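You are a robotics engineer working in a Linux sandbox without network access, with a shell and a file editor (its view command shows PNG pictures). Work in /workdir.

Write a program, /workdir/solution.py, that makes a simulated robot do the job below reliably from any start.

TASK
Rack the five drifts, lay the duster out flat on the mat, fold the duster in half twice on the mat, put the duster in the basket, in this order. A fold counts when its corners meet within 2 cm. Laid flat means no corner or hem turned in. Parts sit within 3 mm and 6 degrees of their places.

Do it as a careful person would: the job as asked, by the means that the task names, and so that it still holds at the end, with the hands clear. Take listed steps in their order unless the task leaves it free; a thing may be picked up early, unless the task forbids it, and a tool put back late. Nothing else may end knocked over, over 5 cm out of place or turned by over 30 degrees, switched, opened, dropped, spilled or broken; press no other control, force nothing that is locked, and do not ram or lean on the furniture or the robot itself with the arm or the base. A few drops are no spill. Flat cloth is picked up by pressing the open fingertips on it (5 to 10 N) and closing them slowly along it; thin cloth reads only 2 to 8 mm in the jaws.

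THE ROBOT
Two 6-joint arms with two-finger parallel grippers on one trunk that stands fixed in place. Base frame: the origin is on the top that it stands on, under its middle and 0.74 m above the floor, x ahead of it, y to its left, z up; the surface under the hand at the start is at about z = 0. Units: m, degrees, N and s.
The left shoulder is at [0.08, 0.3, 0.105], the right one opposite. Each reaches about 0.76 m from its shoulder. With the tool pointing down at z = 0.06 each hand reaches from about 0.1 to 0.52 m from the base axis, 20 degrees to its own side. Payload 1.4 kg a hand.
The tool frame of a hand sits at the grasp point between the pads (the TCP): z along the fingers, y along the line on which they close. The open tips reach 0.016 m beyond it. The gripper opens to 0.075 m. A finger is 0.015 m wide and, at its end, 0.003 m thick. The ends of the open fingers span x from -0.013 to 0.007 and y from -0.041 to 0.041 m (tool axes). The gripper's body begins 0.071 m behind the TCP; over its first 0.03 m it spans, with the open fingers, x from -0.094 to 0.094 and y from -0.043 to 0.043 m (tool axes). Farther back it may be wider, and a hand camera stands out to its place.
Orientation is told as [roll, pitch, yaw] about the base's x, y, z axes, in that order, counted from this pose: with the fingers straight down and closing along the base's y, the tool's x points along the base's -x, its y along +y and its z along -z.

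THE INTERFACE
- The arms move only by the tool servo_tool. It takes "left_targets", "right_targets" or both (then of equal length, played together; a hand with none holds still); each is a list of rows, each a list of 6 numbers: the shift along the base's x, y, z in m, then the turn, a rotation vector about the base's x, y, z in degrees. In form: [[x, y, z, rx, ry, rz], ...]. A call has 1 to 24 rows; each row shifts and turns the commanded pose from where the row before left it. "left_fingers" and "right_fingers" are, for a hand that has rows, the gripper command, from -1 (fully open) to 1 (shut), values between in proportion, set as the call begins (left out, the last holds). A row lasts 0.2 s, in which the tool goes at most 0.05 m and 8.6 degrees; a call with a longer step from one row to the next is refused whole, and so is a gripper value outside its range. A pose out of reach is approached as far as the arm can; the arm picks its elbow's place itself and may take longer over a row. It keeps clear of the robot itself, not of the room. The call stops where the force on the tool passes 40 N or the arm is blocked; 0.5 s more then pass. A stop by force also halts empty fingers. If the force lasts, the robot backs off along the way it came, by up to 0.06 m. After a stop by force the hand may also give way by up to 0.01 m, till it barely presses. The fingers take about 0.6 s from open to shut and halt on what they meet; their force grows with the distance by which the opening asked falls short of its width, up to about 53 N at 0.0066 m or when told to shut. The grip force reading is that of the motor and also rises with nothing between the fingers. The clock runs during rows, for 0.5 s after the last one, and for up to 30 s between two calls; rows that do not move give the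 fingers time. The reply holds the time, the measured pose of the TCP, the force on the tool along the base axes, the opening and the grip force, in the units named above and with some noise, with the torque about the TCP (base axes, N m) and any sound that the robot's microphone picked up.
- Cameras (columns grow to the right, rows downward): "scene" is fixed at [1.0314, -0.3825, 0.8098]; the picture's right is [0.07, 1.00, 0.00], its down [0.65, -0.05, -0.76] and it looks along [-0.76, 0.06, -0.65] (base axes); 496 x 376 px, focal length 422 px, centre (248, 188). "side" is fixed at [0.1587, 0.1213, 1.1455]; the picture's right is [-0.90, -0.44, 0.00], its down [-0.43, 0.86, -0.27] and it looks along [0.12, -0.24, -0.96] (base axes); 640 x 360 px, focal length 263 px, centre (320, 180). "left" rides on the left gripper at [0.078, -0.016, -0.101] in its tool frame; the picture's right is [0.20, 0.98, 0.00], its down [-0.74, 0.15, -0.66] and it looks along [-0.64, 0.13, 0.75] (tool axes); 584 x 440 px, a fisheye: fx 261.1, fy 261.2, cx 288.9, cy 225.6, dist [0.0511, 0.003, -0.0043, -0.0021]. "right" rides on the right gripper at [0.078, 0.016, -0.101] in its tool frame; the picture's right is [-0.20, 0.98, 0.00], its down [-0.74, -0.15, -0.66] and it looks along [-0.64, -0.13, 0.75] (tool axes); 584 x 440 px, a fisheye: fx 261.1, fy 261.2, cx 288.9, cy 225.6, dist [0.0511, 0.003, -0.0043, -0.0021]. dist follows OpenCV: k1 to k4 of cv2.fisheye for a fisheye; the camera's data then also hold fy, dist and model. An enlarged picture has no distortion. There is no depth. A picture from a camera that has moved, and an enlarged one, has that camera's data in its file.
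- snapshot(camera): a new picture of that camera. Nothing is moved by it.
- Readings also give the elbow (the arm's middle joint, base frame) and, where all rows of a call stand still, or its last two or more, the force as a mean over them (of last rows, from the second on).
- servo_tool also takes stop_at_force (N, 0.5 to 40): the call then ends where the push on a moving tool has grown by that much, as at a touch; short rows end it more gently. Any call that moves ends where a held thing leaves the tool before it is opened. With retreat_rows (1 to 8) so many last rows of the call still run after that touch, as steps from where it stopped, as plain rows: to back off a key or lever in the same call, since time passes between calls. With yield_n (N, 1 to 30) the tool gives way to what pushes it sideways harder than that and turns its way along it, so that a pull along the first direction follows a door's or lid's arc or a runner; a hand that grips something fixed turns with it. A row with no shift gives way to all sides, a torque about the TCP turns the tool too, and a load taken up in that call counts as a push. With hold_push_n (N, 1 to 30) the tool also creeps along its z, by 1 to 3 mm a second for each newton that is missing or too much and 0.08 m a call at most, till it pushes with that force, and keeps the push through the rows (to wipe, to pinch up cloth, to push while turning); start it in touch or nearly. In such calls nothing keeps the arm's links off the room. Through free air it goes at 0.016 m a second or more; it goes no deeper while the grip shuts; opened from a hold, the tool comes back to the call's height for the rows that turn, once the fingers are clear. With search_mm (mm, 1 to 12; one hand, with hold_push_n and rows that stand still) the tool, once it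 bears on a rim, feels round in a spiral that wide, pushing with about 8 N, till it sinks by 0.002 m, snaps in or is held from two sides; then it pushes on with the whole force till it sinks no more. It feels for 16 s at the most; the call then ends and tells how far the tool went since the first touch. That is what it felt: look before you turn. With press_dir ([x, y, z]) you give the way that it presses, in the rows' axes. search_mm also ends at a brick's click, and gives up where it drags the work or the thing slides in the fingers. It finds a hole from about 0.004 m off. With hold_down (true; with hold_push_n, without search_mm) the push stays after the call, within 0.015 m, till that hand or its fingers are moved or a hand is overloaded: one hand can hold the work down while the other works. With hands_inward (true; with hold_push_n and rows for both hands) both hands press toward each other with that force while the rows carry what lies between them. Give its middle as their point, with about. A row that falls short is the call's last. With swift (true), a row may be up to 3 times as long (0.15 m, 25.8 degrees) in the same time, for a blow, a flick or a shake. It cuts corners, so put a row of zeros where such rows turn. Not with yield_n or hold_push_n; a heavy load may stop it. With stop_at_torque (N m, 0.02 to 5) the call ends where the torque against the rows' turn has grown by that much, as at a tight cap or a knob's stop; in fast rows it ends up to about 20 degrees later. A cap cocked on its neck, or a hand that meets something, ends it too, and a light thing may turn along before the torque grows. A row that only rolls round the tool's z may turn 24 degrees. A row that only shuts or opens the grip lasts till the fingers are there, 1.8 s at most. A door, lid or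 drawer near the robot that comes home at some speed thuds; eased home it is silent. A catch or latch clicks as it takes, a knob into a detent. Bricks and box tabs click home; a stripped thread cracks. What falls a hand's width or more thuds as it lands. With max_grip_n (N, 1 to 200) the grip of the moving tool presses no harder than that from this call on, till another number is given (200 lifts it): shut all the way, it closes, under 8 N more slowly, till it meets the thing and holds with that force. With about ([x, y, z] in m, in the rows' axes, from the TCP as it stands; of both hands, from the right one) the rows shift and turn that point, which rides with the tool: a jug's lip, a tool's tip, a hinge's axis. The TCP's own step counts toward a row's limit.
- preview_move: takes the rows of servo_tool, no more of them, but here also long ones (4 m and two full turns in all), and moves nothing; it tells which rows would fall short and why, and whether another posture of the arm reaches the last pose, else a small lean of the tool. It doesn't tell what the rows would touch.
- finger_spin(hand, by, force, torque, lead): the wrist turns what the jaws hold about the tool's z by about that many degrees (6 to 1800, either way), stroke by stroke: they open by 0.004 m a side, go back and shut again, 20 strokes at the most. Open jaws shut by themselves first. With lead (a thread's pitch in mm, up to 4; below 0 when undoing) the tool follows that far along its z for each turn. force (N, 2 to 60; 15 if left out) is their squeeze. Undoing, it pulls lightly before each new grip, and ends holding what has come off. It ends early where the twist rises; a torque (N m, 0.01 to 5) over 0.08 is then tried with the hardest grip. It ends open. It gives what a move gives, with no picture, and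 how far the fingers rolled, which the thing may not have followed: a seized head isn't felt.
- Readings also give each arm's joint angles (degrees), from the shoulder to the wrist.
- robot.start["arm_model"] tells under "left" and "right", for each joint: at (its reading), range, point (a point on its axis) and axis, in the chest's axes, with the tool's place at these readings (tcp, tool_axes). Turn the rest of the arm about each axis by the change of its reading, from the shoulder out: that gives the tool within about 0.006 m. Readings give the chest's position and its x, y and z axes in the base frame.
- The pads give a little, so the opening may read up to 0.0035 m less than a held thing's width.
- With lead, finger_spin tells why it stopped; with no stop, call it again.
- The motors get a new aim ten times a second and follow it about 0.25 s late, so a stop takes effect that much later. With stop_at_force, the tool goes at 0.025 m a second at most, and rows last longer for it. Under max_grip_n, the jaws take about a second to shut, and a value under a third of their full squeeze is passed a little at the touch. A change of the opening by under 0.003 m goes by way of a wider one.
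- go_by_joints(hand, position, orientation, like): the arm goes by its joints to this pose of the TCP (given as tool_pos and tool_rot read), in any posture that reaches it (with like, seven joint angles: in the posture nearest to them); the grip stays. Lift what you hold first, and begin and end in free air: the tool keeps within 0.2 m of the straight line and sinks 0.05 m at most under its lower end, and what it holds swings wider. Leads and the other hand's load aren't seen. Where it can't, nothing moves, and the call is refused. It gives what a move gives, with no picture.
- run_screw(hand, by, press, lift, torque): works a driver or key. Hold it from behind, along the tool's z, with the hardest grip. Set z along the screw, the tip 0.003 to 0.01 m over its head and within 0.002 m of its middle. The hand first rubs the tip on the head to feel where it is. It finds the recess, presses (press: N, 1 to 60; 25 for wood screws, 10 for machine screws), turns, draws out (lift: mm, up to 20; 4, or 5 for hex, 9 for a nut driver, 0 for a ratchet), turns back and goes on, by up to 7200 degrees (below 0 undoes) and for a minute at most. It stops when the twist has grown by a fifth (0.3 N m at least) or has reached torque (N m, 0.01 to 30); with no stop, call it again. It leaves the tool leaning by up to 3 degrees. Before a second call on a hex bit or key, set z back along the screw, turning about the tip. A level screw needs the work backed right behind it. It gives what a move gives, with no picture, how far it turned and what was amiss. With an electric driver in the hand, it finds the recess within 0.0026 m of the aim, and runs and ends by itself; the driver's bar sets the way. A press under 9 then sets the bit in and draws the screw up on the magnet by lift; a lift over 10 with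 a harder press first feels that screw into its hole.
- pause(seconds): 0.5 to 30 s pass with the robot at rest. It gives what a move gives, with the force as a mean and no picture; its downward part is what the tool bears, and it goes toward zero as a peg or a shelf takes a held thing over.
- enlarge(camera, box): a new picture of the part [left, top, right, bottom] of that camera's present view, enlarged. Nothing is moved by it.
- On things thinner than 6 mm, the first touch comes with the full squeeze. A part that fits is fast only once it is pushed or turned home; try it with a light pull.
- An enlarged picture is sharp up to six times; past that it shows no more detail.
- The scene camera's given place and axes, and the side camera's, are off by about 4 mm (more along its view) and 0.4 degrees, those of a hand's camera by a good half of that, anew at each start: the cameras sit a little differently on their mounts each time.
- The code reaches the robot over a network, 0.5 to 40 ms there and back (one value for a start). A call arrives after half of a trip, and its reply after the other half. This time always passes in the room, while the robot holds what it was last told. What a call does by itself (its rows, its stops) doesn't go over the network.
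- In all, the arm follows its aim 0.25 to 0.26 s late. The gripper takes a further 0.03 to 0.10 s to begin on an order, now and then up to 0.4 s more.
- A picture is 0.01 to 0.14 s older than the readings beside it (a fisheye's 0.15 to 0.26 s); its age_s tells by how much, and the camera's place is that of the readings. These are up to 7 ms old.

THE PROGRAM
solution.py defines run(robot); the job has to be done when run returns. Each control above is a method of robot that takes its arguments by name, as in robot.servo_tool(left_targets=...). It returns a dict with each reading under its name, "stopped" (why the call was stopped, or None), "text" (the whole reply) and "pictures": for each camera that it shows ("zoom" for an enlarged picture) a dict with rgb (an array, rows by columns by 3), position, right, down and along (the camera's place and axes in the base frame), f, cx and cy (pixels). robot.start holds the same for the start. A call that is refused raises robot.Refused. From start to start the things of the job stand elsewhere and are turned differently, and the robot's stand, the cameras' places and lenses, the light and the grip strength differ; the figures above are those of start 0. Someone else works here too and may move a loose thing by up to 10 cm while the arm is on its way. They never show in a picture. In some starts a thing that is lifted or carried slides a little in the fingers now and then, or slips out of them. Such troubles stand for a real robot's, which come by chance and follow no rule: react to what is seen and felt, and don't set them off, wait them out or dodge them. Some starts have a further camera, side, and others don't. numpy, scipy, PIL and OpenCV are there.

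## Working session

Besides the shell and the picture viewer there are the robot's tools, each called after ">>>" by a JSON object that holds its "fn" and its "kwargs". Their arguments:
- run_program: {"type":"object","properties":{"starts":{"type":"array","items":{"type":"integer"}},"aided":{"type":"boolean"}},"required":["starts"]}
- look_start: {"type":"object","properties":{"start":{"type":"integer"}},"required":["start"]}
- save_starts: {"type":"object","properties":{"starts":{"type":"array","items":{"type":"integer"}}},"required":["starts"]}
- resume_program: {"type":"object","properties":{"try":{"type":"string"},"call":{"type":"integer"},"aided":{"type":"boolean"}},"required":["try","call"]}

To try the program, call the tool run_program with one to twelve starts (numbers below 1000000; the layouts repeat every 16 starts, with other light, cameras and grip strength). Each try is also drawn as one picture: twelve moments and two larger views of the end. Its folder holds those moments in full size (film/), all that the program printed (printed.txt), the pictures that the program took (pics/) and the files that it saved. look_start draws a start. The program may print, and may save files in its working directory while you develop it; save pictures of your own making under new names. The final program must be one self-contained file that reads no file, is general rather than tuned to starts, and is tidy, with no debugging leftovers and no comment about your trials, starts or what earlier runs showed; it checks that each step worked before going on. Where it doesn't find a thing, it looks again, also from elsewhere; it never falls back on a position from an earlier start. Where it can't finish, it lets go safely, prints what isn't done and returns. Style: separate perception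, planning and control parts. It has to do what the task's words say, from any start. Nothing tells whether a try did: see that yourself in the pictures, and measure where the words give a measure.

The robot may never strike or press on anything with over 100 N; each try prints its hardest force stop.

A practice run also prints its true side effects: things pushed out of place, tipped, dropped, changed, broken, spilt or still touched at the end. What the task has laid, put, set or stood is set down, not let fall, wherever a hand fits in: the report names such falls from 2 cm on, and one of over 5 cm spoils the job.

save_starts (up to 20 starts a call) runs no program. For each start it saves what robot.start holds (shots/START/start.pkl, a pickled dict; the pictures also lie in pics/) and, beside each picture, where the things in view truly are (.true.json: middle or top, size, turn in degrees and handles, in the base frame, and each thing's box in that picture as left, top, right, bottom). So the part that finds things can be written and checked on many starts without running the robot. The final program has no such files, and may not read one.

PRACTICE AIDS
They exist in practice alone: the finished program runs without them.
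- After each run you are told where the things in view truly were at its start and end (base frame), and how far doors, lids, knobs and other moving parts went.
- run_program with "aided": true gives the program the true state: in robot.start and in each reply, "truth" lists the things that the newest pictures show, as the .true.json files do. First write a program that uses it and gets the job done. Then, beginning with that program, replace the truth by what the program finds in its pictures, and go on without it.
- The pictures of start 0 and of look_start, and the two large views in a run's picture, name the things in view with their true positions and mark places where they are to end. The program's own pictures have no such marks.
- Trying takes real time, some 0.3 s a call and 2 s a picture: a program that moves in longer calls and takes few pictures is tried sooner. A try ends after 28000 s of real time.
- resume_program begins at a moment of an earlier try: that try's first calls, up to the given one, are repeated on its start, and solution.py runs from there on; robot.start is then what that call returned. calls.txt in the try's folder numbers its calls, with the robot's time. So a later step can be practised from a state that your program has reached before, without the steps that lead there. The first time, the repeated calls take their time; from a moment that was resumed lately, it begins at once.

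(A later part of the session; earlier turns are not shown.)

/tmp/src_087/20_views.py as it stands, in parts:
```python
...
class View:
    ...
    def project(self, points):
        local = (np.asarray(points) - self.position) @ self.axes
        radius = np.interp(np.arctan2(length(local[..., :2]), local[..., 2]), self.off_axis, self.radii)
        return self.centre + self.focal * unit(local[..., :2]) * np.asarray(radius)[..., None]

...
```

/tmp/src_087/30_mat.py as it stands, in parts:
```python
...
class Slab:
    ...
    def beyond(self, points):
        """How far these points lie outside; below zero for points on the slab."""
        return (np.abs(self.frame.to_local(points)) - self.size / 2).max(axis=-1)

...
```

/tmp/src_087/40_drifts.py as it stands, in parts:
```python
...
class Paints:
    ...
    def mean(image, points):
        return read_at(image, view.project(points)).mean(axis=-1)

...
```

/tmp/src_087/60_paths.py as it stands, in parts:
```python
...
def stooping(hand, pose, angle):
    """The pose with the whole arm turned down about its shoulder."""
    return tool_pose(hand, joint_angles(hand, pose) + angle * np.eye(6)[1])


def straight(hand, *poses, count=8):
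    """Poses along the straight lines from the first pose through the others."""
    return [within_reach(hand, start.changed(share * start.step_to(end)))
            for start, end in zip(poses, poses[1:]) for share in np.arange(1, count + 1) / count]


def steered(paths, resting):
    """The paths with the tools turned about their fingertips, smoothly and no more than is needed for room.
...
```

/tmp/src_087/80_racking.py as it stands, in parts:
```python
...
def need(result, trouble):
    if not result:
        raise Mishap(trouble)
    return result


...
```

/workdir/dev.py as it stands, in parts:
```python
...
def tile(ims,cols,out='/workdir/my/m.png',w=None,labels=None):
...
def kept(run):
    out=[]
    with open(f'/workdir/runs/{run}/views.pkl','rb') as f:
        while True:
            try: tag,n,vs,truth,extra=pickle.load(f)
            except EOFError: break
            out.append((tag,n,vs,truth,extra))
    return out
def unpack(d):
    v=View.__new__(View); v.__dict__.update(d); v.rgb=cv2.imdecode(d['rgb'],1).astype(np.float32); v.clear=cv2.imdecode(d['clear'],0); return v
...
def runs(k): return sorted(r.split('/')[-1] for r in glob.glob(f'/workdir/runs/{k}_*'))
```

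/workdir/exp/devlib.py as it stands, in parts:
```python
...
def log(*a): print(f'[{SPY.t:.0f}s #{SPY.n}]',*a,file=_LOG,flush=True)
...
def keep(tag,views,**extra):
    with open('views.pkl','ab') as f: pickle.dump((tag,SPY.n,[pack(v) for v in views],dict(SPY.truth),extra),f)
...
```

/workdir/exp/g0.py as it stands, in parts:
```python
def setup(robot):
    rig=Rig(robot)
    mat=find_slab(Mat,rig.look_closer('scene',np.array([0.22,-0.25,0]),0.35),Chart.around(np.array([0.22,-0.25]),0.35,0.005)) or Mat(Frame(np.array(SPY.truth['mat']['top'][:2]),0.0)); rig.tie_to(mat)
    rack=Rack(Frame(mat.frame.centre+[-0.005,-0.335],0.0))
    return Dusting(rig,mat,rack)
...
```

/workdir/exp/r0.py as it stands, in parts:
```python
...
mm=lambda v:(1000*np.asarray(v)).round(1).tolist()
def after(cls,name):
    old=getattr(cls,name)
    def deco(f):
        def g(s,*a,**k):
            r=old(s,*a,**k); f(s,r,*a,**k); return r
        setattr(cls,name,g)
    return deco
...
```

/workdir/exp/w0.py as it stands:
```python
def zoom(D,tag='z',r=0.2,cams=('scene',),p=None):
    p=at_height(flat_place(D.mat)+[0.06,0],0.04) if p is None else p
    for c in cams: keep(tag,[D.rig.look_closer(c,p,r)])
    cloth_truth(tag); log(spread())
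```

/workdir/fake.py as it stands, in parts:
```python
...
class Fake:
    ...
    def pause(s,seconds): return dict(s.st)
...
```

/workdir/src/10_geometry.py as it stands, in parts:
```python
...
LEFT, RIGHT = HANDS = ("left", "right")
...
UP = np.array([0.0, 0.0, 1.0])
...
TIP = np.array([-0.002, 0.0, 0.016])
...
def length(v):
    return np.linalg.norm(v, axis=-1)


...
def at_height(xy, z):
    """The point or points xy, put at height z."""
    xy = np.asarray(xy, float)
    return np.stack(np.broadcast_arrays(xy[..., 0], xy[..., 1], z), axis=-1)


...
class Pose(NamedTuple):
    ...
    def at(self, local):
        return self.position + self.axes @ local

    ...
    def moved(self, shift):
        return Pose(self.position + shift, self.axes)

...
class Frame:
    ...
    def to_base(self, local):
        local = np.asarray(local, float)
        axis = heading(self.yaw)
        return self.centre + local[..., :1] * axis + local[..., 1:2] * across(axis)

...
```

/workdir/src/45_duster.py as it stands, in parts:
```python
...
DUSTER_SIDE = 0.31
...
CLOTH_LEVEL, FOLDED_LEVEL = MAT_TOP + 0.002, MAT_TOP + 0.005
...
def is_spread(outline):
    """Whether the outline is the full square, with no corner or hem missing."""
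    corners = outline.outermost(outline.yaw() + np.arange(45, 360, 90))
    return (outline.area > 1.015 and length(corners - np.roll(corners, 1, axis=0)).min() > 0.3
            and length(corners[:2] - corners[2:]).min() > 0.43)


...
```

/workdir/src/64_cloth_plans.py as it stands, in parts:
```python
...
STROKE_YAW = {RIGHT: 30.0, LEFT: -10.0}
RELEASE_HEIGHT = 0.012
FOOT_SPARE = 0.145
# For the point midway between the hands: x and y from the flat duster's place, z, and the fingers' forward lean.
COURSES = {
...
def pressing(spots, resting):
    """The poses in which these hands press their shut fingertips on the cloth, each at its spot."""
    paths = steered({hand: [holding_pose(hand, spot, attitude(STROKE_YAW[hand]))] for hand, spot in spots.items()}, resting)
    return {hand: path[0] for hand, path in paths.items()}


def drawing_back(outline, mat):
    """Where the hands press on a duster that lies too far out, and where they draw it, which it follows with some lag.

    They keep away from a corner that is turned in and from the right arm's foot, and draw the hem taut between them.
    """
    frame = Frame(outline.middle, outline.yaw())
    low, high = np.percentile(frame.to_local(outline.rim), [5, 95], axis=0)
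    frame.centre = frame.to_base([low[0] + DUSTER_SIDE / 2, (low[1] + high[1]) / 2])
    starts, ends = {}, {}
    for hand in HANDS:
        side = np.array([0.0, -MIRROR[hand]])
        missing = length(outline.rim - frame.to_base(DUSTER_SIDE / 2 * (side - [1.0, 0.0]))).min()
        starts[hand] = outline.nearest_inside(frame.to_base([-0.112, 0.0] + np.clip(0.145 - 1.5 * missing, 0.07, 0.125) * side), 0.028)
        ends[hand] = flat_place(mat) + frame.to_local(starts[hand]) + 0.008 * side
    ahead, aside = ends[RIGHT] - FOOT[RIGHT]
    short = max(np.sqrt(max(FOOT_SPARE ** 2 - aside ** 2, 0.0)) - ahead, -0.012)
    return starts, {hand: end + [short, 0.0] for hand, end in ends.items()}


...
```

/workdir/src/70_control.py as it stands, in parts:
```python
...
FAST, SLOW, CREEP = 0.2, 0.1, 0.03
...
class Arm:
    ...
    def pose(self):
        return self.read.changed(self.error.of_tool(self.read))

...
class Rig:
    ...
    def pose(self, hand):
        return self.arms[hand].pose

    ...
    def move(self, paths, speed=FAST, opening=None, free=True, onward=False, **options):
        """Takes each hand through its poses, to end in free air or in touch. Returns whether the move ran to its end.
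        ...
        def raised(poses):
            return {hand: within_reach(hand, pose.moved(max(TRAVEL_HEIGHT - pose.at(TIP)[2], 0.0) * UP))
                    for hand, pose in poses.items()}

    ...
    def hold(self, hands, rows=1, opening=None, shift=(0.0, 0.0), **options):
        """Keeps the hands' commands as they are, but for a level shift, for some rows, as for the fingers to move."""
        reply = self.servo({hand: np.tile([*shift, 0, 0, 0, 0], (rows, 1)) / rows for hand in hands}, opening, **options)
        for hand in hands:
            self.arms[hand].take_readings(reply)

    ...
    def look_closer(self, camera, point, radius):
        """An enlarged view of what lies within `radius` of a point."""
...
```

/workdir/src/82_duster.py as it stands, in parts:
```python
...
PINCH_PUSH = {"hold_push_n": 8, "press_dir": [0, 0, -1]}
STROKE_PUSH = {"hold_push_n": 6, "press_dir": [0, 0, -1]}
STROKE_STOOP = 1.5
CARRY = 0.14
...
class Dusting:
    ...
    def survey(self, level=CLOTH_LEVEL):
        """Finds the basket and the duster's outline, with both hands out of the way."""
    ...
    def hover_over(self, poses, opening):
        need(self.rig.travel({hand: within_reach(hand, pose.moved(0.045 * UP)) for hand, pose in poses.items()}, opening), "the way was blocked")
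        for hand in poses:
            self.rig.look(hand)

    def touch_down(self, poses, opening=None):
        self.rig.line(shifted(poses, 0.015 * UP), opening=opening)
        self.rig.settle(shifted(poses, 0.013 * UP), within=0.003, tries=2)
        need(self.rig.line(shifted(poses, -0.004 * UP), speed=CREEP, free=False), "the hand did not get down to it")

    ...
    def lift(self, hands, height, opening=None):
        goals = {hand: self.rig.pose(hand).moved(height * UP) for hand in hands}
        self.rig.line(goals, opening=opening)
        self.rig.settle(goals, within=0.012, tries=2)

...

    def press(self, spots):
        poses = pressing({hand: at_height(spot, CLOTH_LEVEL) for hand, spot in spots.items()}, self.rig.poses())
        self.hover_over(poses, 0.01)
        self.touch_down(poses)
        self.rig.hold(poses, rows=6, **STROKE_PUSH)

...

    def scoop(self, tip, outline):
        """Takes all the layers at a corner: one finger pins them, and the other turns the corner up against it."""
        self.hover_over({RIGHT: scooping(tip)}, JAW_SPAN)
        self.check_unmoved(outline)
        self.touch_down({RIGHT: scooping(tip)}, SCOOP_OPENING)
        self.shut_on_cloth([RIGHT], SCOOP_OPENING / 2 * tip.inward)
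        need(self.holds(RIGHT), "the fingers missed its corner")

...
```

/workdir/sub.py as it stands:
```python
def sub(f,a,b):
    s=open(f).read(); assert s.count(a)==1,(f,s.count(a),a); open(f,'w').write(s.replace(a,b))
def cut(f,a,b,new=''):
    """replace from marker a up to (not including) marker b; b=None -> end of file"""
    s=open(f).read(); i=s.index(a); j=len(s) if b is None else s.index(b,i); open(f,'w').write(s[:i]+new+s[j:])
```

```bash
cd /workdir; cp -r src /tmp/src_094; python3 - <<'E'
from sub import *
f='src/82_duster.py'
cut(f,'    def press(self, spots):','    def scoop(self','''    def touch(self, spots):
        poses = pressing({hand: at_height(spot, CLOTH_LEVEL) for hand, spot in spots.items()}, self.rig.poses())
        self.hover_over(poses, 0.01)
        self.touch_down(poses)

    def pat(self, hand, spot):
        """Flattens what a pinch has raised."""
        self.touch({hand: spot})
        self.rig.hold([hand], rows=6, **PAT_PUSH)
        self.lift([hand], 0.05)

    def bear_down(self, paths):
        """Leads the hands along their paths, a little below the height at which their fingertips have come to rest."""
        levels = {hand: self.rig.pose(hand).at(TIP)[2] for hand in paths}
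        paths = {hand: [stooping(hand, pose.moved((levels[hand] - pose.at(TIP)[2]) * UP), STROKE_STOOP) for pose in path]
                 for hand, path in paths.items()}
        need(self.rig.move(paths, 2 * CREEP, free=False, onward=True), "the stroke was cut short")
        return {hand: path[-1] for hand, path in paths.items()}

    def stroke(self, starts, ends):
        """Presses shut fingertips on the cloth and draws it along the mat, each hand from its start to its end.

        The soft wrists lag behind; they catch up as the fingers are slowly taken off.
        """
        rig = self.rig
        self.touch(starts)
        goals = pressing({hand: rig.pose(hand).at(TIP) + at_height(ends[hand] - starts[hand], 0.0) for hand in starts}, rig.poses())
        paths = steered({hand: [rig.pose(hand)] * 2 + straight(hand, rig.pose(hand), goal, count=9) for hand, goal in goals.items()}, rig.poses())
        for first, last in ((0, 1), (1, 4), (4, 7), (7, 10)):
            told = self.bear_down({hand: path[first:last + 1] for hand, path in paths.items()})
        rig.move({hand: [pose, stooping(hand, pose.moved(0.005 * UP), -2 * STROKE_STOOP)] for hand, pose in told.items()},
                 CREEP / 5, free=False, onward=True)
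        self.lift(starts, 0.05)

''')
sub(f,'STROKE_PUSH = {','PAT_PUSH = {')
f='src/64_cloth_plans.py'
sub(f,'''frame.to_base([-0.112, 0.0] + np.clip(0.145 - 1.5 * missing, 0.07, 0.125) * side), 0.028)''','''frame.to_base([STROKE_MARGIN - DUSTER_SIDE / 2, 0.0] + np.clip(0.155 - 1.5 * missing, 0.07, 0.135) * side), 0.02)''')
sub(f,'+ 0.008 * side','+ STROKE_SPREAD * side')
sub(f,'RELEASE_HEIGHT = 0.012\n','RELEASE_HEIGHT = 0.012\nSTROKE_MARGIN, STROKE_SPREAD = 0.028, 0.004\n')
E
sed -n 1,30p sub.py; grep -n "def scoop" src/82_duster.py
cat > exp/u2.py <<'E'
VAR=dict()
def main(robot):
    D=setup(robot); globals().update(VAR)
    o=D.survey(); zoom(D,r=0.22)
    D.stroke(*drawing_back(o,D.mat))
    o=D.survey(); zoom(D,r=0.22); log('SPREAD',is_spread(o),mm(D.mat.beyond(o.rim).max()))
    if VAR.get('wait'): D.rig.robot.pause(seconds=20); zoom(D,r=0.22)
@after(Dusting,'bear_down')
def _(s,r,*a): zoom(s,r=0.22)
E
./var u2 "wait=1"
```

```text
def sub(f,a,b):
    s=open(f).read(); assert s.count(a)==1,(f,s.count(a),a); open(f,'w').write(s.replace(a,b))
def cut(f,a,b,new=''):
    """replace from marker a up to (not including) marker b; b=None -> end of file"""
    s=open(f).read(); i=s.index(a); j=len(s) if b is None else s.index(b,i); open(f,'w').write(s[:i]+new+s[j:])
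167:    def scoop(self, tip, outline):
```

>>> {"fn": "resume_program", "kwargs": {"try": "094_start122", "call": 360, "aided": true}}

```text
start 122: the program ran to its end; ended at 489 s after 41 calls; force stops 0; side effects: none; picture: runs/095_start122/film.png
truly, at the start (base frame, m): red bearing drift middle [0.448, -0.59, 0.025], turned -13.0 degrees; purple bearing drift middle [0.331, -0.599, 0.025], turned 35.0 degrees; blue bearing drift middle [0.282, -0.725, 0.025], turned -172.0 degrees; green bearing drift middle [0.322, -0.54, 0.025], turned 99.0 degrees; orange bearing drift middle [0.421, -0.654, 0.025], turned 47.0 degrees; duster middle [0.21, -0.313, 0.023], its own corners [[0.149, -0.327, 0.005], [0.118, -0.255, 0.009], [0.226, -0.354, 0.048], [0.298, -0.379, 0.004]], 23% lying open; mat top [0.22, -0.3, 0.003], turned 90.0 degrees; cloth basket top [0.304, 0.116, 0.004], turned 77.0 degrees; basket middle [0.304, 0.116, 0.02], turned 77.0 degrees; clipboard middle [-0.105, -0.72, 0.009], turned 176.0 degrees
truly, at the end (base frame, m): red bearing drift middle [0.227, -0.683, 0.033], turned -37.0 degrees; purple bearing drift middle [0.227, -0.635, 0.033], turned 20.0 degrees; blue bearing drift middle [0.227, -0.587, 0.033], turned -172.0 degrees; green bearing drift middle [0.175, -0.663, 0.033], turned 35.0 degrees; orange bearing drift middle [0.175, -0.607, 0.033], turned 17.0 degrees; duster middle [0.313, -0.3, 0.004], its own corners [[0.148, -0.45, 0.005], [0.464, -0.459, 0.009], [0.471, -0.145, 0.003], [0.16, -0.146, 0.01]], 99% lying open; mat top [0.22, -0.3, 0.003], turned 90.0 degrees; cloth basket top [0.304, 0.116, 0.004], turned 77.0 degrees; basket middle [0.304, 0.116, 0.02], turned 77.0 degrees
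real 51 cpu 4
```

```bash
cd /workdir; ./shown 1 4 400 | tail -9; grep " drag " runs/095*/log.txt | cut -c1-300
```

```text
[452s #27] z TRUE [[0.194, -0.459, 0.004], [0.496, -0.423, -0.024], [0.472, -0.11, 0.003], [0.16, -0.144, 0.01]] 1.0 0.01
[452s #27]  open 1.0
[460s #30] STROKED {'left': ([262.1, -139.4], [-119.2, -1.0], [-1.2, 7.3]), 'right': ([278.6, -409.4], [-135.6, -9.5], [2.2, -3.5])}
[467s #39] z TRUE [[0.148, -0.45, 0.005], [0.464, -0.459, 0.009], [0.471, -0.145, 0.003], [0.16, -0.146, 0.01]] 0.99 0.014
[467s #39]  open 0.99
[467s #39] SPREAD False 39.1
[489s #41] z TRUE [[0.148, -0.45, 0.005], [0.464, -0.459, 0.009], [0.471, -0.145, 0.003], [0.16, -0.146, 0.01]] 0.99 0.014
[489s #41]  open 0.99
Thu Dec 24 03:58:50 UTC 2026
[445s #19]   drag True {'left': ([258.8, -133.6, 6.4], [3.2, -4.4, 5.9], [61.0, 55.0, 46.0, 73.0, 89.0, 52.0], [-0.0, -1.0, 1.0, -3.0, -0.0, -0.0]), 'right': ([274.3, -408.2, 4.5], [0.5, 1.4, 12.5], [-21.0, 3.0, 126.0, 48.0, 91.0, -55.0], [0.0, 1.0, 3.0, -4.0, 0.0, -1.0])}
[446s #20]   drag True {'left': ([258.8, -133.0, 4.5], [-1.8, 0.7, 8.5], [61.0, 55.0, 46.0, 74.0, 89.0, 52.0], [-0.0, 3.0, 2.0, -2.0, -0.0, -0.0]), 'right': ([273.6, -408.8, 3.7], [-1.5, 2.3, 13.9], [-21.0, 4.0, 125.0, 48.0, 92.0, -55.0], [0.0, 2.0, 2.0, -2.0, 0.0, -1.0])}
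[448s #22]   drag True {'left': ([249.5, -135.8, 6.8], [6.6, -1.0, 7.4], [64.0, 51.0, 53.0, 69.0, 93.0, 56.0], [2.0, 0.0, 2.0, 1.0, -3.0, 1.0]), 'right': ([265.3, -412.8, 6.2], [8.1, 2.0, 10.7], [-27.0, -1.0, 128.0, 48.0, 85.0, -63.0], [-2.0, 0.0, 4.0, 5.0, 3.0, -0.0])}
[450s #24]   drag True {'left': ([208.5, -140.0, 7.6], [6.8, -4.7, 7.1], [68.0, 49.0, 57.0, 69.0, 93.0, 60.0], [2.0, 0.0, 2.0, 2.0, -4.0, 1.0]), 'right': ([238.3, -423.9, 6.0], [9.8, 3.6, 12.0], [-35.0, -4.0, 131.0, 49.0, 82.0, -72.0], [-2.0, 1.0, 4.0, 9.0, 5.0, -0.0])}
[452s #26]   drag True {'left': ([139.7, -134.0, 9.8], [0.8, -0.9, 0.7], [75.0, 47.0, 60.0, 72.0, 90.0, 65.0], [-0.0, 0.0, 2.0, 1.0, -2.0, 1.0]), 'right': ([194.3, -433.4, 6.2], [13.4, 2.8, 16.8], [-46.0, -5.0, 132.0, 55.0, 81.0, -83.0], [-3.0, 1.0, 5.0, 7.0, 8.0, -0.0])}
[458s #29]   drag True {'left': ([140.9, -132.0, 16.6], [0.1, -0.3, -1.9], [74.0, 47.0, 59.0, 74.0, 89.0, 65.0], [-0.0, -3.0, -1.0, 1.0, -1.0, 0.0]), 'right': ([142.1, -420.0, 12.7], [1.1, -0.7, -0.6], [-48.0, -5.0, 134.0, 62.0, 88.0, -82.0], [-1.0, -2.0, 1.0, 2.0, 1.0, 0.0])}
```

View /workdir/my/m.png

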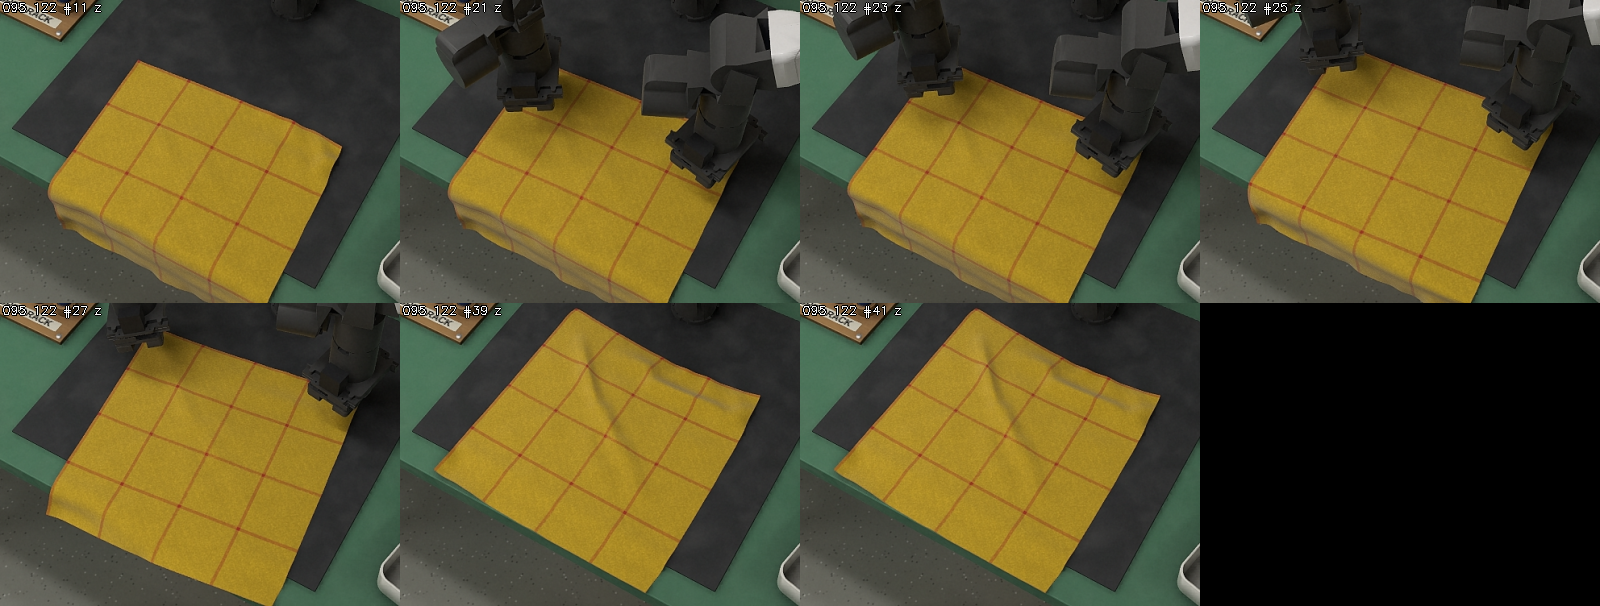

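```bash
cd /workdir; python3 - <<'E'
from sub import *
f='src/82_duster.py'
sub(f,'STROKE_STOOP = 1.5','STROKE_STOOP = {RIGHT: 0.7, LEFT: 1.7}')
sub(f,'* UP), STROKE_STOOP) for','* UP), STROKE_STOOP[hand]) for')
sub(f,'-2 * STROKE_STOOP)]','-2 * STROKE_STOOP[hand])]')
sub('exp/u2.py',"def _(s,r,*a): zoom(s,r=0.22)","""def _(s,r,*a):
    for h in HANDS: keep('z',[s.rig.look_closer(h,s.rig.pose(h).at(TIP),0.06)])
    zoom(s,r=0.22)""")
E
./var u2 ""
```

```text
(no output)
```

>>> {"fn": "resume_program", "kwargs": {"try": "094_start122", "call": 360, "aided": true}}

```text
start 122: the program ran to its end; ended at 468 s after 54 calls; force stops 0; side effects: none; picture: runs/096_start122/film.png
truly, at the start (base frame, m): red bearing drift middle [0.448, -0.59, 0.025], turned -13.0 degrees; purple bearing drift middle [0.331, -0.599, 0.025], turned 35.0 degrees; blue bearing drift middle [0.282, -0.725, 0.025], turned -172.0 degrees; green bearing drift middle [0.322, -0.54, 0.025], turned 99.0 degrees; orange bearing drift middle [0.421, -0.654, 0.025], turned 47.0 degrees; duster middle [0.21, -0.313, 0.023], its own corners [[0.149, -0.327, 0.005], [0.118, -0.255, 0.009], [0.226, -0.354, 0.048], [0.298, -0.379, 0.004]], 23% lying open; mat top [0.22, -0.3, 0.003], turned 90.0 degrees; cloth basket top [0.304, 0.116, 0.004], turned 77.0 degrees; basket middle [0.304, 0.116, 0.02], turned 77.0 degrees; clipboard middle [-0.105, -0.72, 0.009], turned 176.0 degrees
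truly, at the end (base frame, m): red bearing drift middle [0.227, -0.683, 0.033], turned -37.0 degrees; purple bearing drift middle [0.227, -0.635, 0.033], turned 20.0 degrees; blue bearing drift middle [0.227, -0.587, 0.033], turned -172.0 degrees; green bearing drift middle [0.175, -0.663, 0.033], turned 35.0 degrees; orange bearing drift middle [0.175, -0.607, 0.033], turned 17.0 degrees; duster middle [0.312, -0.303, 0.004], its own corners [[0.147, -0.452, 0.004], [0.461, -0.466, 0.008], [0.473, -0.151, 0.003], [0.163, -0.144, 0.01]], 100% lying open; mat top [0.22, -0.3, 0.003], turned 90.0 degrees; cloth basket top [0.304, 0.116, 0.004], turned 77.0 degrees; basket middle [0.304, 0.116, 0.02], turned 77.0 degrees
real 73 cpu 5
```

```bash
cd /workdir; ./shown 1 6 300 | grep -v " open "; grep " drag " runs/096*/log.txt | cut -c1-300
```

```text
096_start122
[430s #11] z TRUE [[0.258, -0.441, 0.005], [0.484, -0.423, -0.096], [0.486, -0.113, -0.079], [0.248, -0.13, 0.011]] 0.75 0.012
[444s #24] z TRUE [[0.258, -0.441, 0.004], [0.483, -0.423, -0.096], [0.485, -0.113, -0.079], [0.245, -0.129, 0.008]] 0.75 0.01
[446s #30] z TRUE [[0.248, -0.443, 0.004], [0.477, -0.428, -0.092], [0.484, -0.115, -0.077], [0.24, -0.131, 0.008]] 0.75 0.01
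[449s #36] z TRUE [[0.218, -0.455, 0.004], [0.486, -0.436, -0.059], [0.484, -0.124, -0.043], [0.203, -0.137, 0.008]] 0.87 0.008
[451s #42] z TRUE [[0.174, -0.458, 0.004], [0.488, -0.445, 0.009], [0.476, -0.131, 0.003], [0.163, -0.138, 0.003]] 1.0 0.009
[460s #45] STROKED {'left': ([262.1, -139.3], [-119.0, -1.0], [0.9, 0.1]), 'right': ([278.6, -409.3], [-135.6, -9.5], [-0.5, -3.0])}
[468s #54] z TRUE [[0.147, -0.452, 0.004], [0.461, -0.466, 0.008], [0.473, -0.151, 0.003], [0.163, -0.144, 0.01]] 1.0 0.012
[468s #54] SPREAD True 39.0
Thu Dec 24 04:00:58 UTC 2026
[443s #18]   drag True {'left': ([259.2, -136.2, 5.6], [3.7, -4.0, 4.4], [61.0, 57.0, 42.0, 76.0, 89.0, 52.0], [-0.0, -2.0, 3.0, -4.0, 1.0, 1.0]), 'right': ([273.6, -408.2, 4.0], [0.8, 0.7, 10.6], [-21.0, 3.0, 126.0, 48.0, 91.0, -55.0], [0.0, 1.0, 3.0, -4.0, 1.0, -1.0])}
[444s #19]   drag True {'left': ([259.6, -135.5, 3.5], [-0.9, 2.1, 7.5], [61.0, 57.0, 43.0, 75.0, 89.0, 52.0], [-0.0, 3.0, 1.0, -1.0, 1.0, 1.0]), 'right': ([273.3, -408.5, 3.4], [-2.0, 3.0, 13.1], [-21.0, 4.0, 125.0, 48.0, 91.0, -55.0], [0.0, 1.0, 2.0, -2.0, 0.0, -1.0])}
[446s #25]   drag True {'left': ([249.3, -138.4, 5.7], [7.6, -3.0, 8.2], [64.0, 53.0, 50.0, 71.0, 93.0, 56.0], [2.0, 0.0, 3.0, 1.0, -3.0, 1.0]), 'right': ([259.2, -415.0, 6.9], [7.2, 2.7, 9.8], [-27.0, -1.0, 128.0, 49.0, 86.0, -63.0], [-2.0, -0.0, 3.0, 5.0, 1.0, -1.0])}
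[449s #31]   drag True {'left': ([205.7, -145.5, 4.6], [6.6, -4.3, 7.0], [69.0, 51.0, 53.0, 71.0, 93.0, 60.0], [2.0, -0.0, 3.0, 1.0, -4.0, 1.0]), 'right': ([222.7, -424.2, 8.5], [9.7, 1.4, 10.3], [-36.0, -2.0, 130.0, 52.0, 84.0, -73.0], [-2.0, -0.0, 4.0, 7.0, 3.0, -0.0])}
[451s #37]   drag True {'left': ([153.1, -141.8, 2.8], [4.8, -4.9, 5.6], [74.0, 50.0, 55.0, 73.0, 92.0, 65.0], [1.0, -0.0, 3.0, 2.0, -3.0, 1.0]), 'right': ([175.8, -429.9, 7.6], [10.8, 1.2, 13.5], [-47.0, -4.0, 132.0, 57.0, 84.0, -83.0], [-2.0, 0.0, 4.0, 6.0, 6.0, -0.0])}
[458s #44]   drag True {'left': ([142.7, -140.2, 19.4], [0.3, -2.2, -1.5], [74.0, 49.0, 54.0, 77.0, 90.0, 65.0], [0.0, -3.0, 0.0, 0.0, -1.0, 1.0]), 'right': ([139.0, -419.0, 12.9], [1.1, -0.1, -0.4], [-48.0, -5.0, 134.0, 63.0, 90.0, -82.0], [-1.0, -2.0, 0.0, 2.0, 1.0, 0.0])}
```

View /workdir/my/m.png

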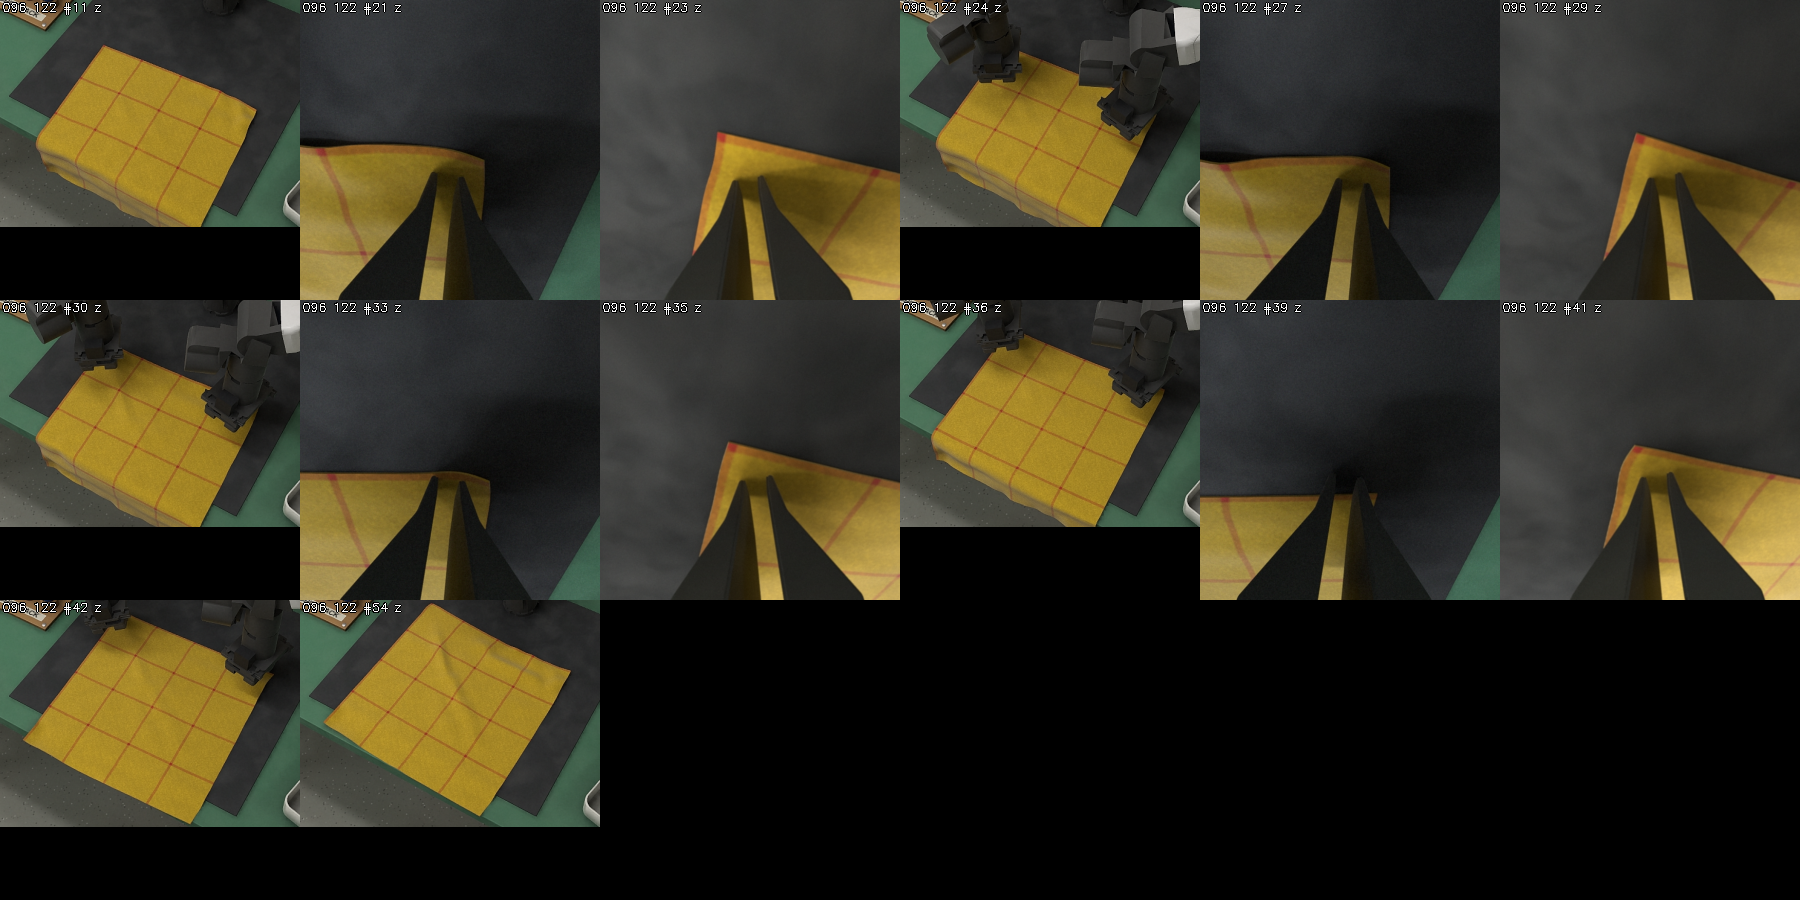

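```bash
cd /workdir; for r in $(ls runs | grep -e ^093 -e ^091 -e ^092); do grep -e OVER -e OPEN -e "PHASE fold_again" runs/$r/log.txt | cut -c1-200 | sed "s/^/${r:9} /" | sed 's/, /,/g'; done; cat exp/t2.py; cat folds
```

```text
102 [578s #7]   OPEN 0 [2.0,3.0] true [-1.0,-2.0,-6.0] upper err [1.9,-4.4]
102 [578s #7]   OPEN 1 [1.5,3.0] true [0.0,0.0,-5.0] upper err [1.9,-6.5]
102 [591s #17]   OVER [0.0,25.1] crease 25.1 [[-3,5,4],[-3,6,8],[-12,2,8],[-10,1,19]] max 17 xy 10
102 [578s #6]   OPEN 0 [2.2,3.4] true [-1.0,-2.0,-6.0] upper err [2.9,-3.2]
102 [578s #6]   OPEN 1 [1.5,3.4] true [0.0,0.0,-5.0] upper err [2.0,-6.6]
102 [597s #28]   OVER [0.0,13.0] crease 13.0 [[-3,5,4],[0,-2,7],[-26,-50,7],[-4,6,8]] max 60 xy 60
102 [610s #48]   OVER [17.3,4.7] crease -5.0 [[-3,5,4],[-5,6,5],[-3,9,6],[10,5,10]] max 16 xy 15
122 [634s #483]   OPEN 0 [30.9,5.4] true [34.0,10.0,-4.0] upper err [-5.4,11.9]
122 [634s #483]   OPEN 1 [5.0,6.9] true [1.0,15.0,-12.0] upper err [-0.1,9.1]
123 [548s #396]   OPEN 0 [1.4,-1.4] true [0.0,5.0,-9.0] upper err [2.9,-0.8]
123 [548s #396]   OPEN 1 [1.9,-1.4] true [-3.0,5.0,-1.0] upper err [0.5,-0.6]
123 [548s #396] PHASE fold_again 03:10 12:6 open 0.5
123 [559s #405]   OVER [-0.7,15.6] crease 27.3 [[-4,6,4],[-23,7,5],[-1,3,5],[-11,8,41]] max 38 xy 22
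123 [566s #413]   OVER [-5.5,14.0] crease 27.3 [[-23,12,4],[-4,6,4],[-2,3,5],[-14,7,26]] max 25 xy 23
123 [573s #421]   OVER [2.5,5.5] crease 12.3 [[-4,6,4],[-2,3,5],[-20,7,8],[-10,0,30]] max 27 xy 18
123 [1064s #726]   OPEN 0 [2.6,-0.5] true [0.0,7.0,-8.0] upper err [3.1,-0.9]
123 [1064s #726]   OPEN 1 [-0.0,-0.5] true [-5.0,-1.0,-22.0] upper err [7.4,11.3]
123 [1064s #726] PHASE fold_again 01:11 23:23 open 0.48
123 [1075s #734]   OVER [-0.2,4.8] crease 19.7 [[-20,4,6],[-18,-1,8],[-7,11,9],[-9,3,32]] max 28 xy 16
123 [1081s #741]   OVER [0.0,25.7] crease 25.7 [[-18,4,5],[-16,-4,6],[-9,14,9],[-6,0,29]] max 27 xy 19
123 [1088s #749]   OVER [4.3,-1.0] crease 10.7 [[-17,4,5],[-16,-2,6],[-7,0,14],[-12,-6,29]] max 26 xy 11
123 [1097s #758]   OVER [-3.9,-11.7] crease 7.7 [[-16,5,4],[-15,-1,6],[-13,4,12],[-12,-8,29]] max 28 xy 14
123 [1104s #766]   OVER [4.0,-4.8] crease 10.7 [[-16,5,4],[-13,-4,5],[-13,11,8],[-7,-5,31]] max 30 xy 17
125 [578s #423]   OPEN 0 [4.4,4.2] true [0.0,-7.0,-2.0] upper err [-7.8,2.9]
125 [578s #423]   OPEN 1 [0.1,4.3] true [22.0,14.0,0.0] upper err [23.9,24.1]
125 [578s #423] PHASE fold_again 01:26 23:7 open 0.49
125 [590s #433]   OVER [20.1,5.6] crease 17.8 [[-1,-11,4],[-25,-26,4],[2,-4,8],[9,-4,11]] max 41 xy 40
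125 [598s #441]   OVER [-15.2,8.0] crease 20.8 [[-25,-26,4],[-1,-10,6],[-15,-1,12],[-7,0,15]] max 33 xy 32
125 [606s #450]   OVER [1.6,-7.6] crease 8.8 [[-25,-26,4],[-1,-10,5],[-5,-5,13],[6,-7,18]] max 39 xy 36
126 [814s #542]   OPEN 0 [1.0,2.5] true [7.0,-3.0,-2.0] upper err [4.0,-7.4]
126 [814s #542]   OPEN 1 [0.2,2.5] true [-2.0,2.0,-12.0] upper err [-2.8,-7.8]
126 [814s #542] PHASE fold_again 01:12 23:8 open 0.51
126 [826s #551]   OVER [2.3,1.0] crease 0.6 [[1,9,4],[2,9,13],[-18,7,15],[4,6,16]] max 22 xy 22
126 [833s #558]   OVER [4.9,12.6] crease 18.6 [[2,9,4],[2,10,8],[7,17,12],[-7,17,15]] max 16 xy 14
126 [839s #565]   OVER [-1.5,10.1] crease 15.6 [[2,9,4],[1,10,8],[1,16,12],[-13,17,15]] max 20 xy 17
126 [845s #572]   OVER [0.5,5.1] crease 6.6 [[2,9,4],[0,10,11],[4,10,13],[-14,11,18]] max 21 xy 18
126 [854s #581]   OVER [-1.8,3.0] crease 6.6 [[2,9,4],[-1,10,12],[2,10,13],[-16,10,17]] max 22 xy 18
128 [994s #688]   OPEN 0 [0.0,-4.7] true [-5.0,-3.0,0.0] upper err [-4.8,1.7]
128 [994s #688]   OPEN 1 [0.0,-4.7] true [-1.0,-2.0,-14.0] upper err [-3.6,2.0]
128 [994s #688] PHASE fold_again 01:6 23:14 open 0.5
128 [1004s #696]   OVER [-0.2,13.8] crease 29.1 [[3,-2,4],[7,7,5],[4,3,6],[-39,-15,19]] max 53 xy 51
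128 [1011s #704]   OVER [-8.4,18.0] crease 23.1 [[3,-2,4],[4,3,6],[-2,23,10],[-48,11,17]] max 54 xy 53
128 [1018s #712]   OVER [-0.1,13.5] crease 23.1 [[3,-2,4],[4,3,10],[1,15,17],[-44,-4,23]] max 51 xy 49
128 [1024s #719]   OVER [-1.9,-0.4] crease 20.1 [[3,-2,4],[7,-2,13],[3,2,13],[-41,-20,17]] max 51 xy 51
128 [1032s #727]   OVER [-1.8,4.0] crease 23.1 [[3,-2,4],[6,6,15],[1,3,15],[-30,-23,20]] max 46 xy 46
129 [751s #537]   OPEN 0 [0.0,-4.4] true [2.0,-15.0,-9.0] upper err [0.1,-10.8]
129 [751s #537]   OPEN 1 [0.0,-4.4] true [0.0,-3.0,-5.0] upper err [-1.6,2.5]
129 [751s #537] PHASE fold_again 03:18 12:6 open 0.5
129 [764s #547]   OVER [-3.9,12.1] crease 12.8 [[6,-4,4],[2,-3,4],[1,1,5],[0,-7,8]] max 9 xy 8
129 [772s #556]   OVER [5.0,5.6] crease 15.8 [[10,3,4],[2,-3,4],[0,2,5],[2,5,6]] max 10 xy 10
VAR=dict(ways=[[[(-0.1,-0.25,0.12,-53,0),(-0.07,-0.185,0.15,-3,15),(-0.05,-0.11,0.16,35,35),(-0.04,-0.048,0.145,62,48)],[(-0.04,-0.038,0.115,72,48)],[(-0.065,-0.036,0.085,80,45)],[(-0.1,-0.034,0.05,86,38)],[(-0.135,-0.027,0.02,92,30)]],[[(-0.09,-0.05,0.1,80,30),(-0.045,-0.07,0.16,60,35),(-0.02,-0.052,0.15,55,35)],[(-0.02,-0.042,0.125,65,35)],[(-0.05,-0.04,0.1,75,35)],[(-0.095,-0.038,0.06,84,30)],[(-0.135,-0.03,0.02,92,30)]]])
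def main(robot):
    D=setup(robot); rig=D.rig; D.holding={RIGHT}; PHASE[0]='x'; log('SAY',VAR)
    upper,shift=open_corners(D.outline())[1]; corner=upper.point+shift/2; PHASE[0]='fold_again'
    for way in VAR['ways']:
        for part in way:
            st=[{RIGHT:holding_at(RIGHT,corner+[x,y],*r)} for x,y,*r in part]; D.carry(st); rig.look(RIGHT); rig.settle(st[-1],0.004,1); keep('z',[rig.look_closer('scene',at_height(corner-[0.04,0.06],0.05),0.14)]); log('SAY',layers(corner))
        o=D.outline(FOLDED_LEVEL); overshoot(o,corner); is_quartered(o,45)
    D.release([RIGHT],0.02); o=D.survey(FOLDED_LEVEL); is_quartered(o,45)
    if VAR.get('pat'):
        D.pat(RIGHT,corner-VAR['pat']); o=D.survey(FOLDED_LEVEL); is_quartered(o,45)
#!/bin/bash
# ./folds N cols w : fold logs + top views of the last N runs (or R="run ..." ./folds)
cd /workdir; R=${R:-$(ls runs | tail -$1)}
for r in $R; do echo $r; grep -e OPEN -e OVER -e QUART -e BASKET -e SCOOPED -e "SAY [^r]" -e STOPPED -e Error -e PATTED runs/$r/log.txt | cut -c1-150 | sed 's/, /,/g'; done
python3 - <<F
from dev import *
I=[];L=[]
for run in """$R""".split():
    for tag,n,vs,tr,ex in kept(run):
        if tag in ('fold','fold_again','basket'):
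            c=flat_place(Mat(Frame(**ex['mat']))); ch=Chart.around(ex['basket']['centre'] if tag=='basket' else c+[0.06,0.0 if tag=='fold' else 0.08],0.18 if tag=='fold' else 0.14,0.001)
            I.append(top(unpack(vs[0]),ch,0.008)); L.append(f'{run[9:]} #{n} {tag}')
        elif tag=='z': I.append(unpack(vs[0]).rgb); L.append(f'{run[9:]} #{n}')
tile(I,${2:-6},w=${3:-260},labels=L)
F
date
```

```bash
cd /workdir; python3 - <<'E'
from dev import *
I=[];L=[]
for run in runs('091')+runs('092')+runs('093'):
    K=[k for k in kept(run) if k[0]=='fold_again']
    for tag,n,vs,tr,ex in K:
        c=np.array(tr['duster']['own_corners']); g=max(length(a-b) for a in c for b in c); gx=max(length((a-b)[:2]) for a in c for b in c)
        v=unpack(vs[0]); p=v.project(np.append(c[:,:2].mean(0)-0.07,0.01)); s=length(v.project(np.append(c[:,:2].mean(0)-[0.07,-0.06],0.01))-p)
        I.append(cv2.resize(cv2.getRectSubPix(v.rgb.astype(np.uint8),(int(2*s),int(1.6*s)),tuple(p)),(230,184))); L.append(f'{run[9:]} #{n} {1000*g:.0f}/{1000*gx:.0f} z{1000*tr["duster"]["top_z"]:.0f}')
tile(I,8,labels=L)
E
```

```text
(no output)
```

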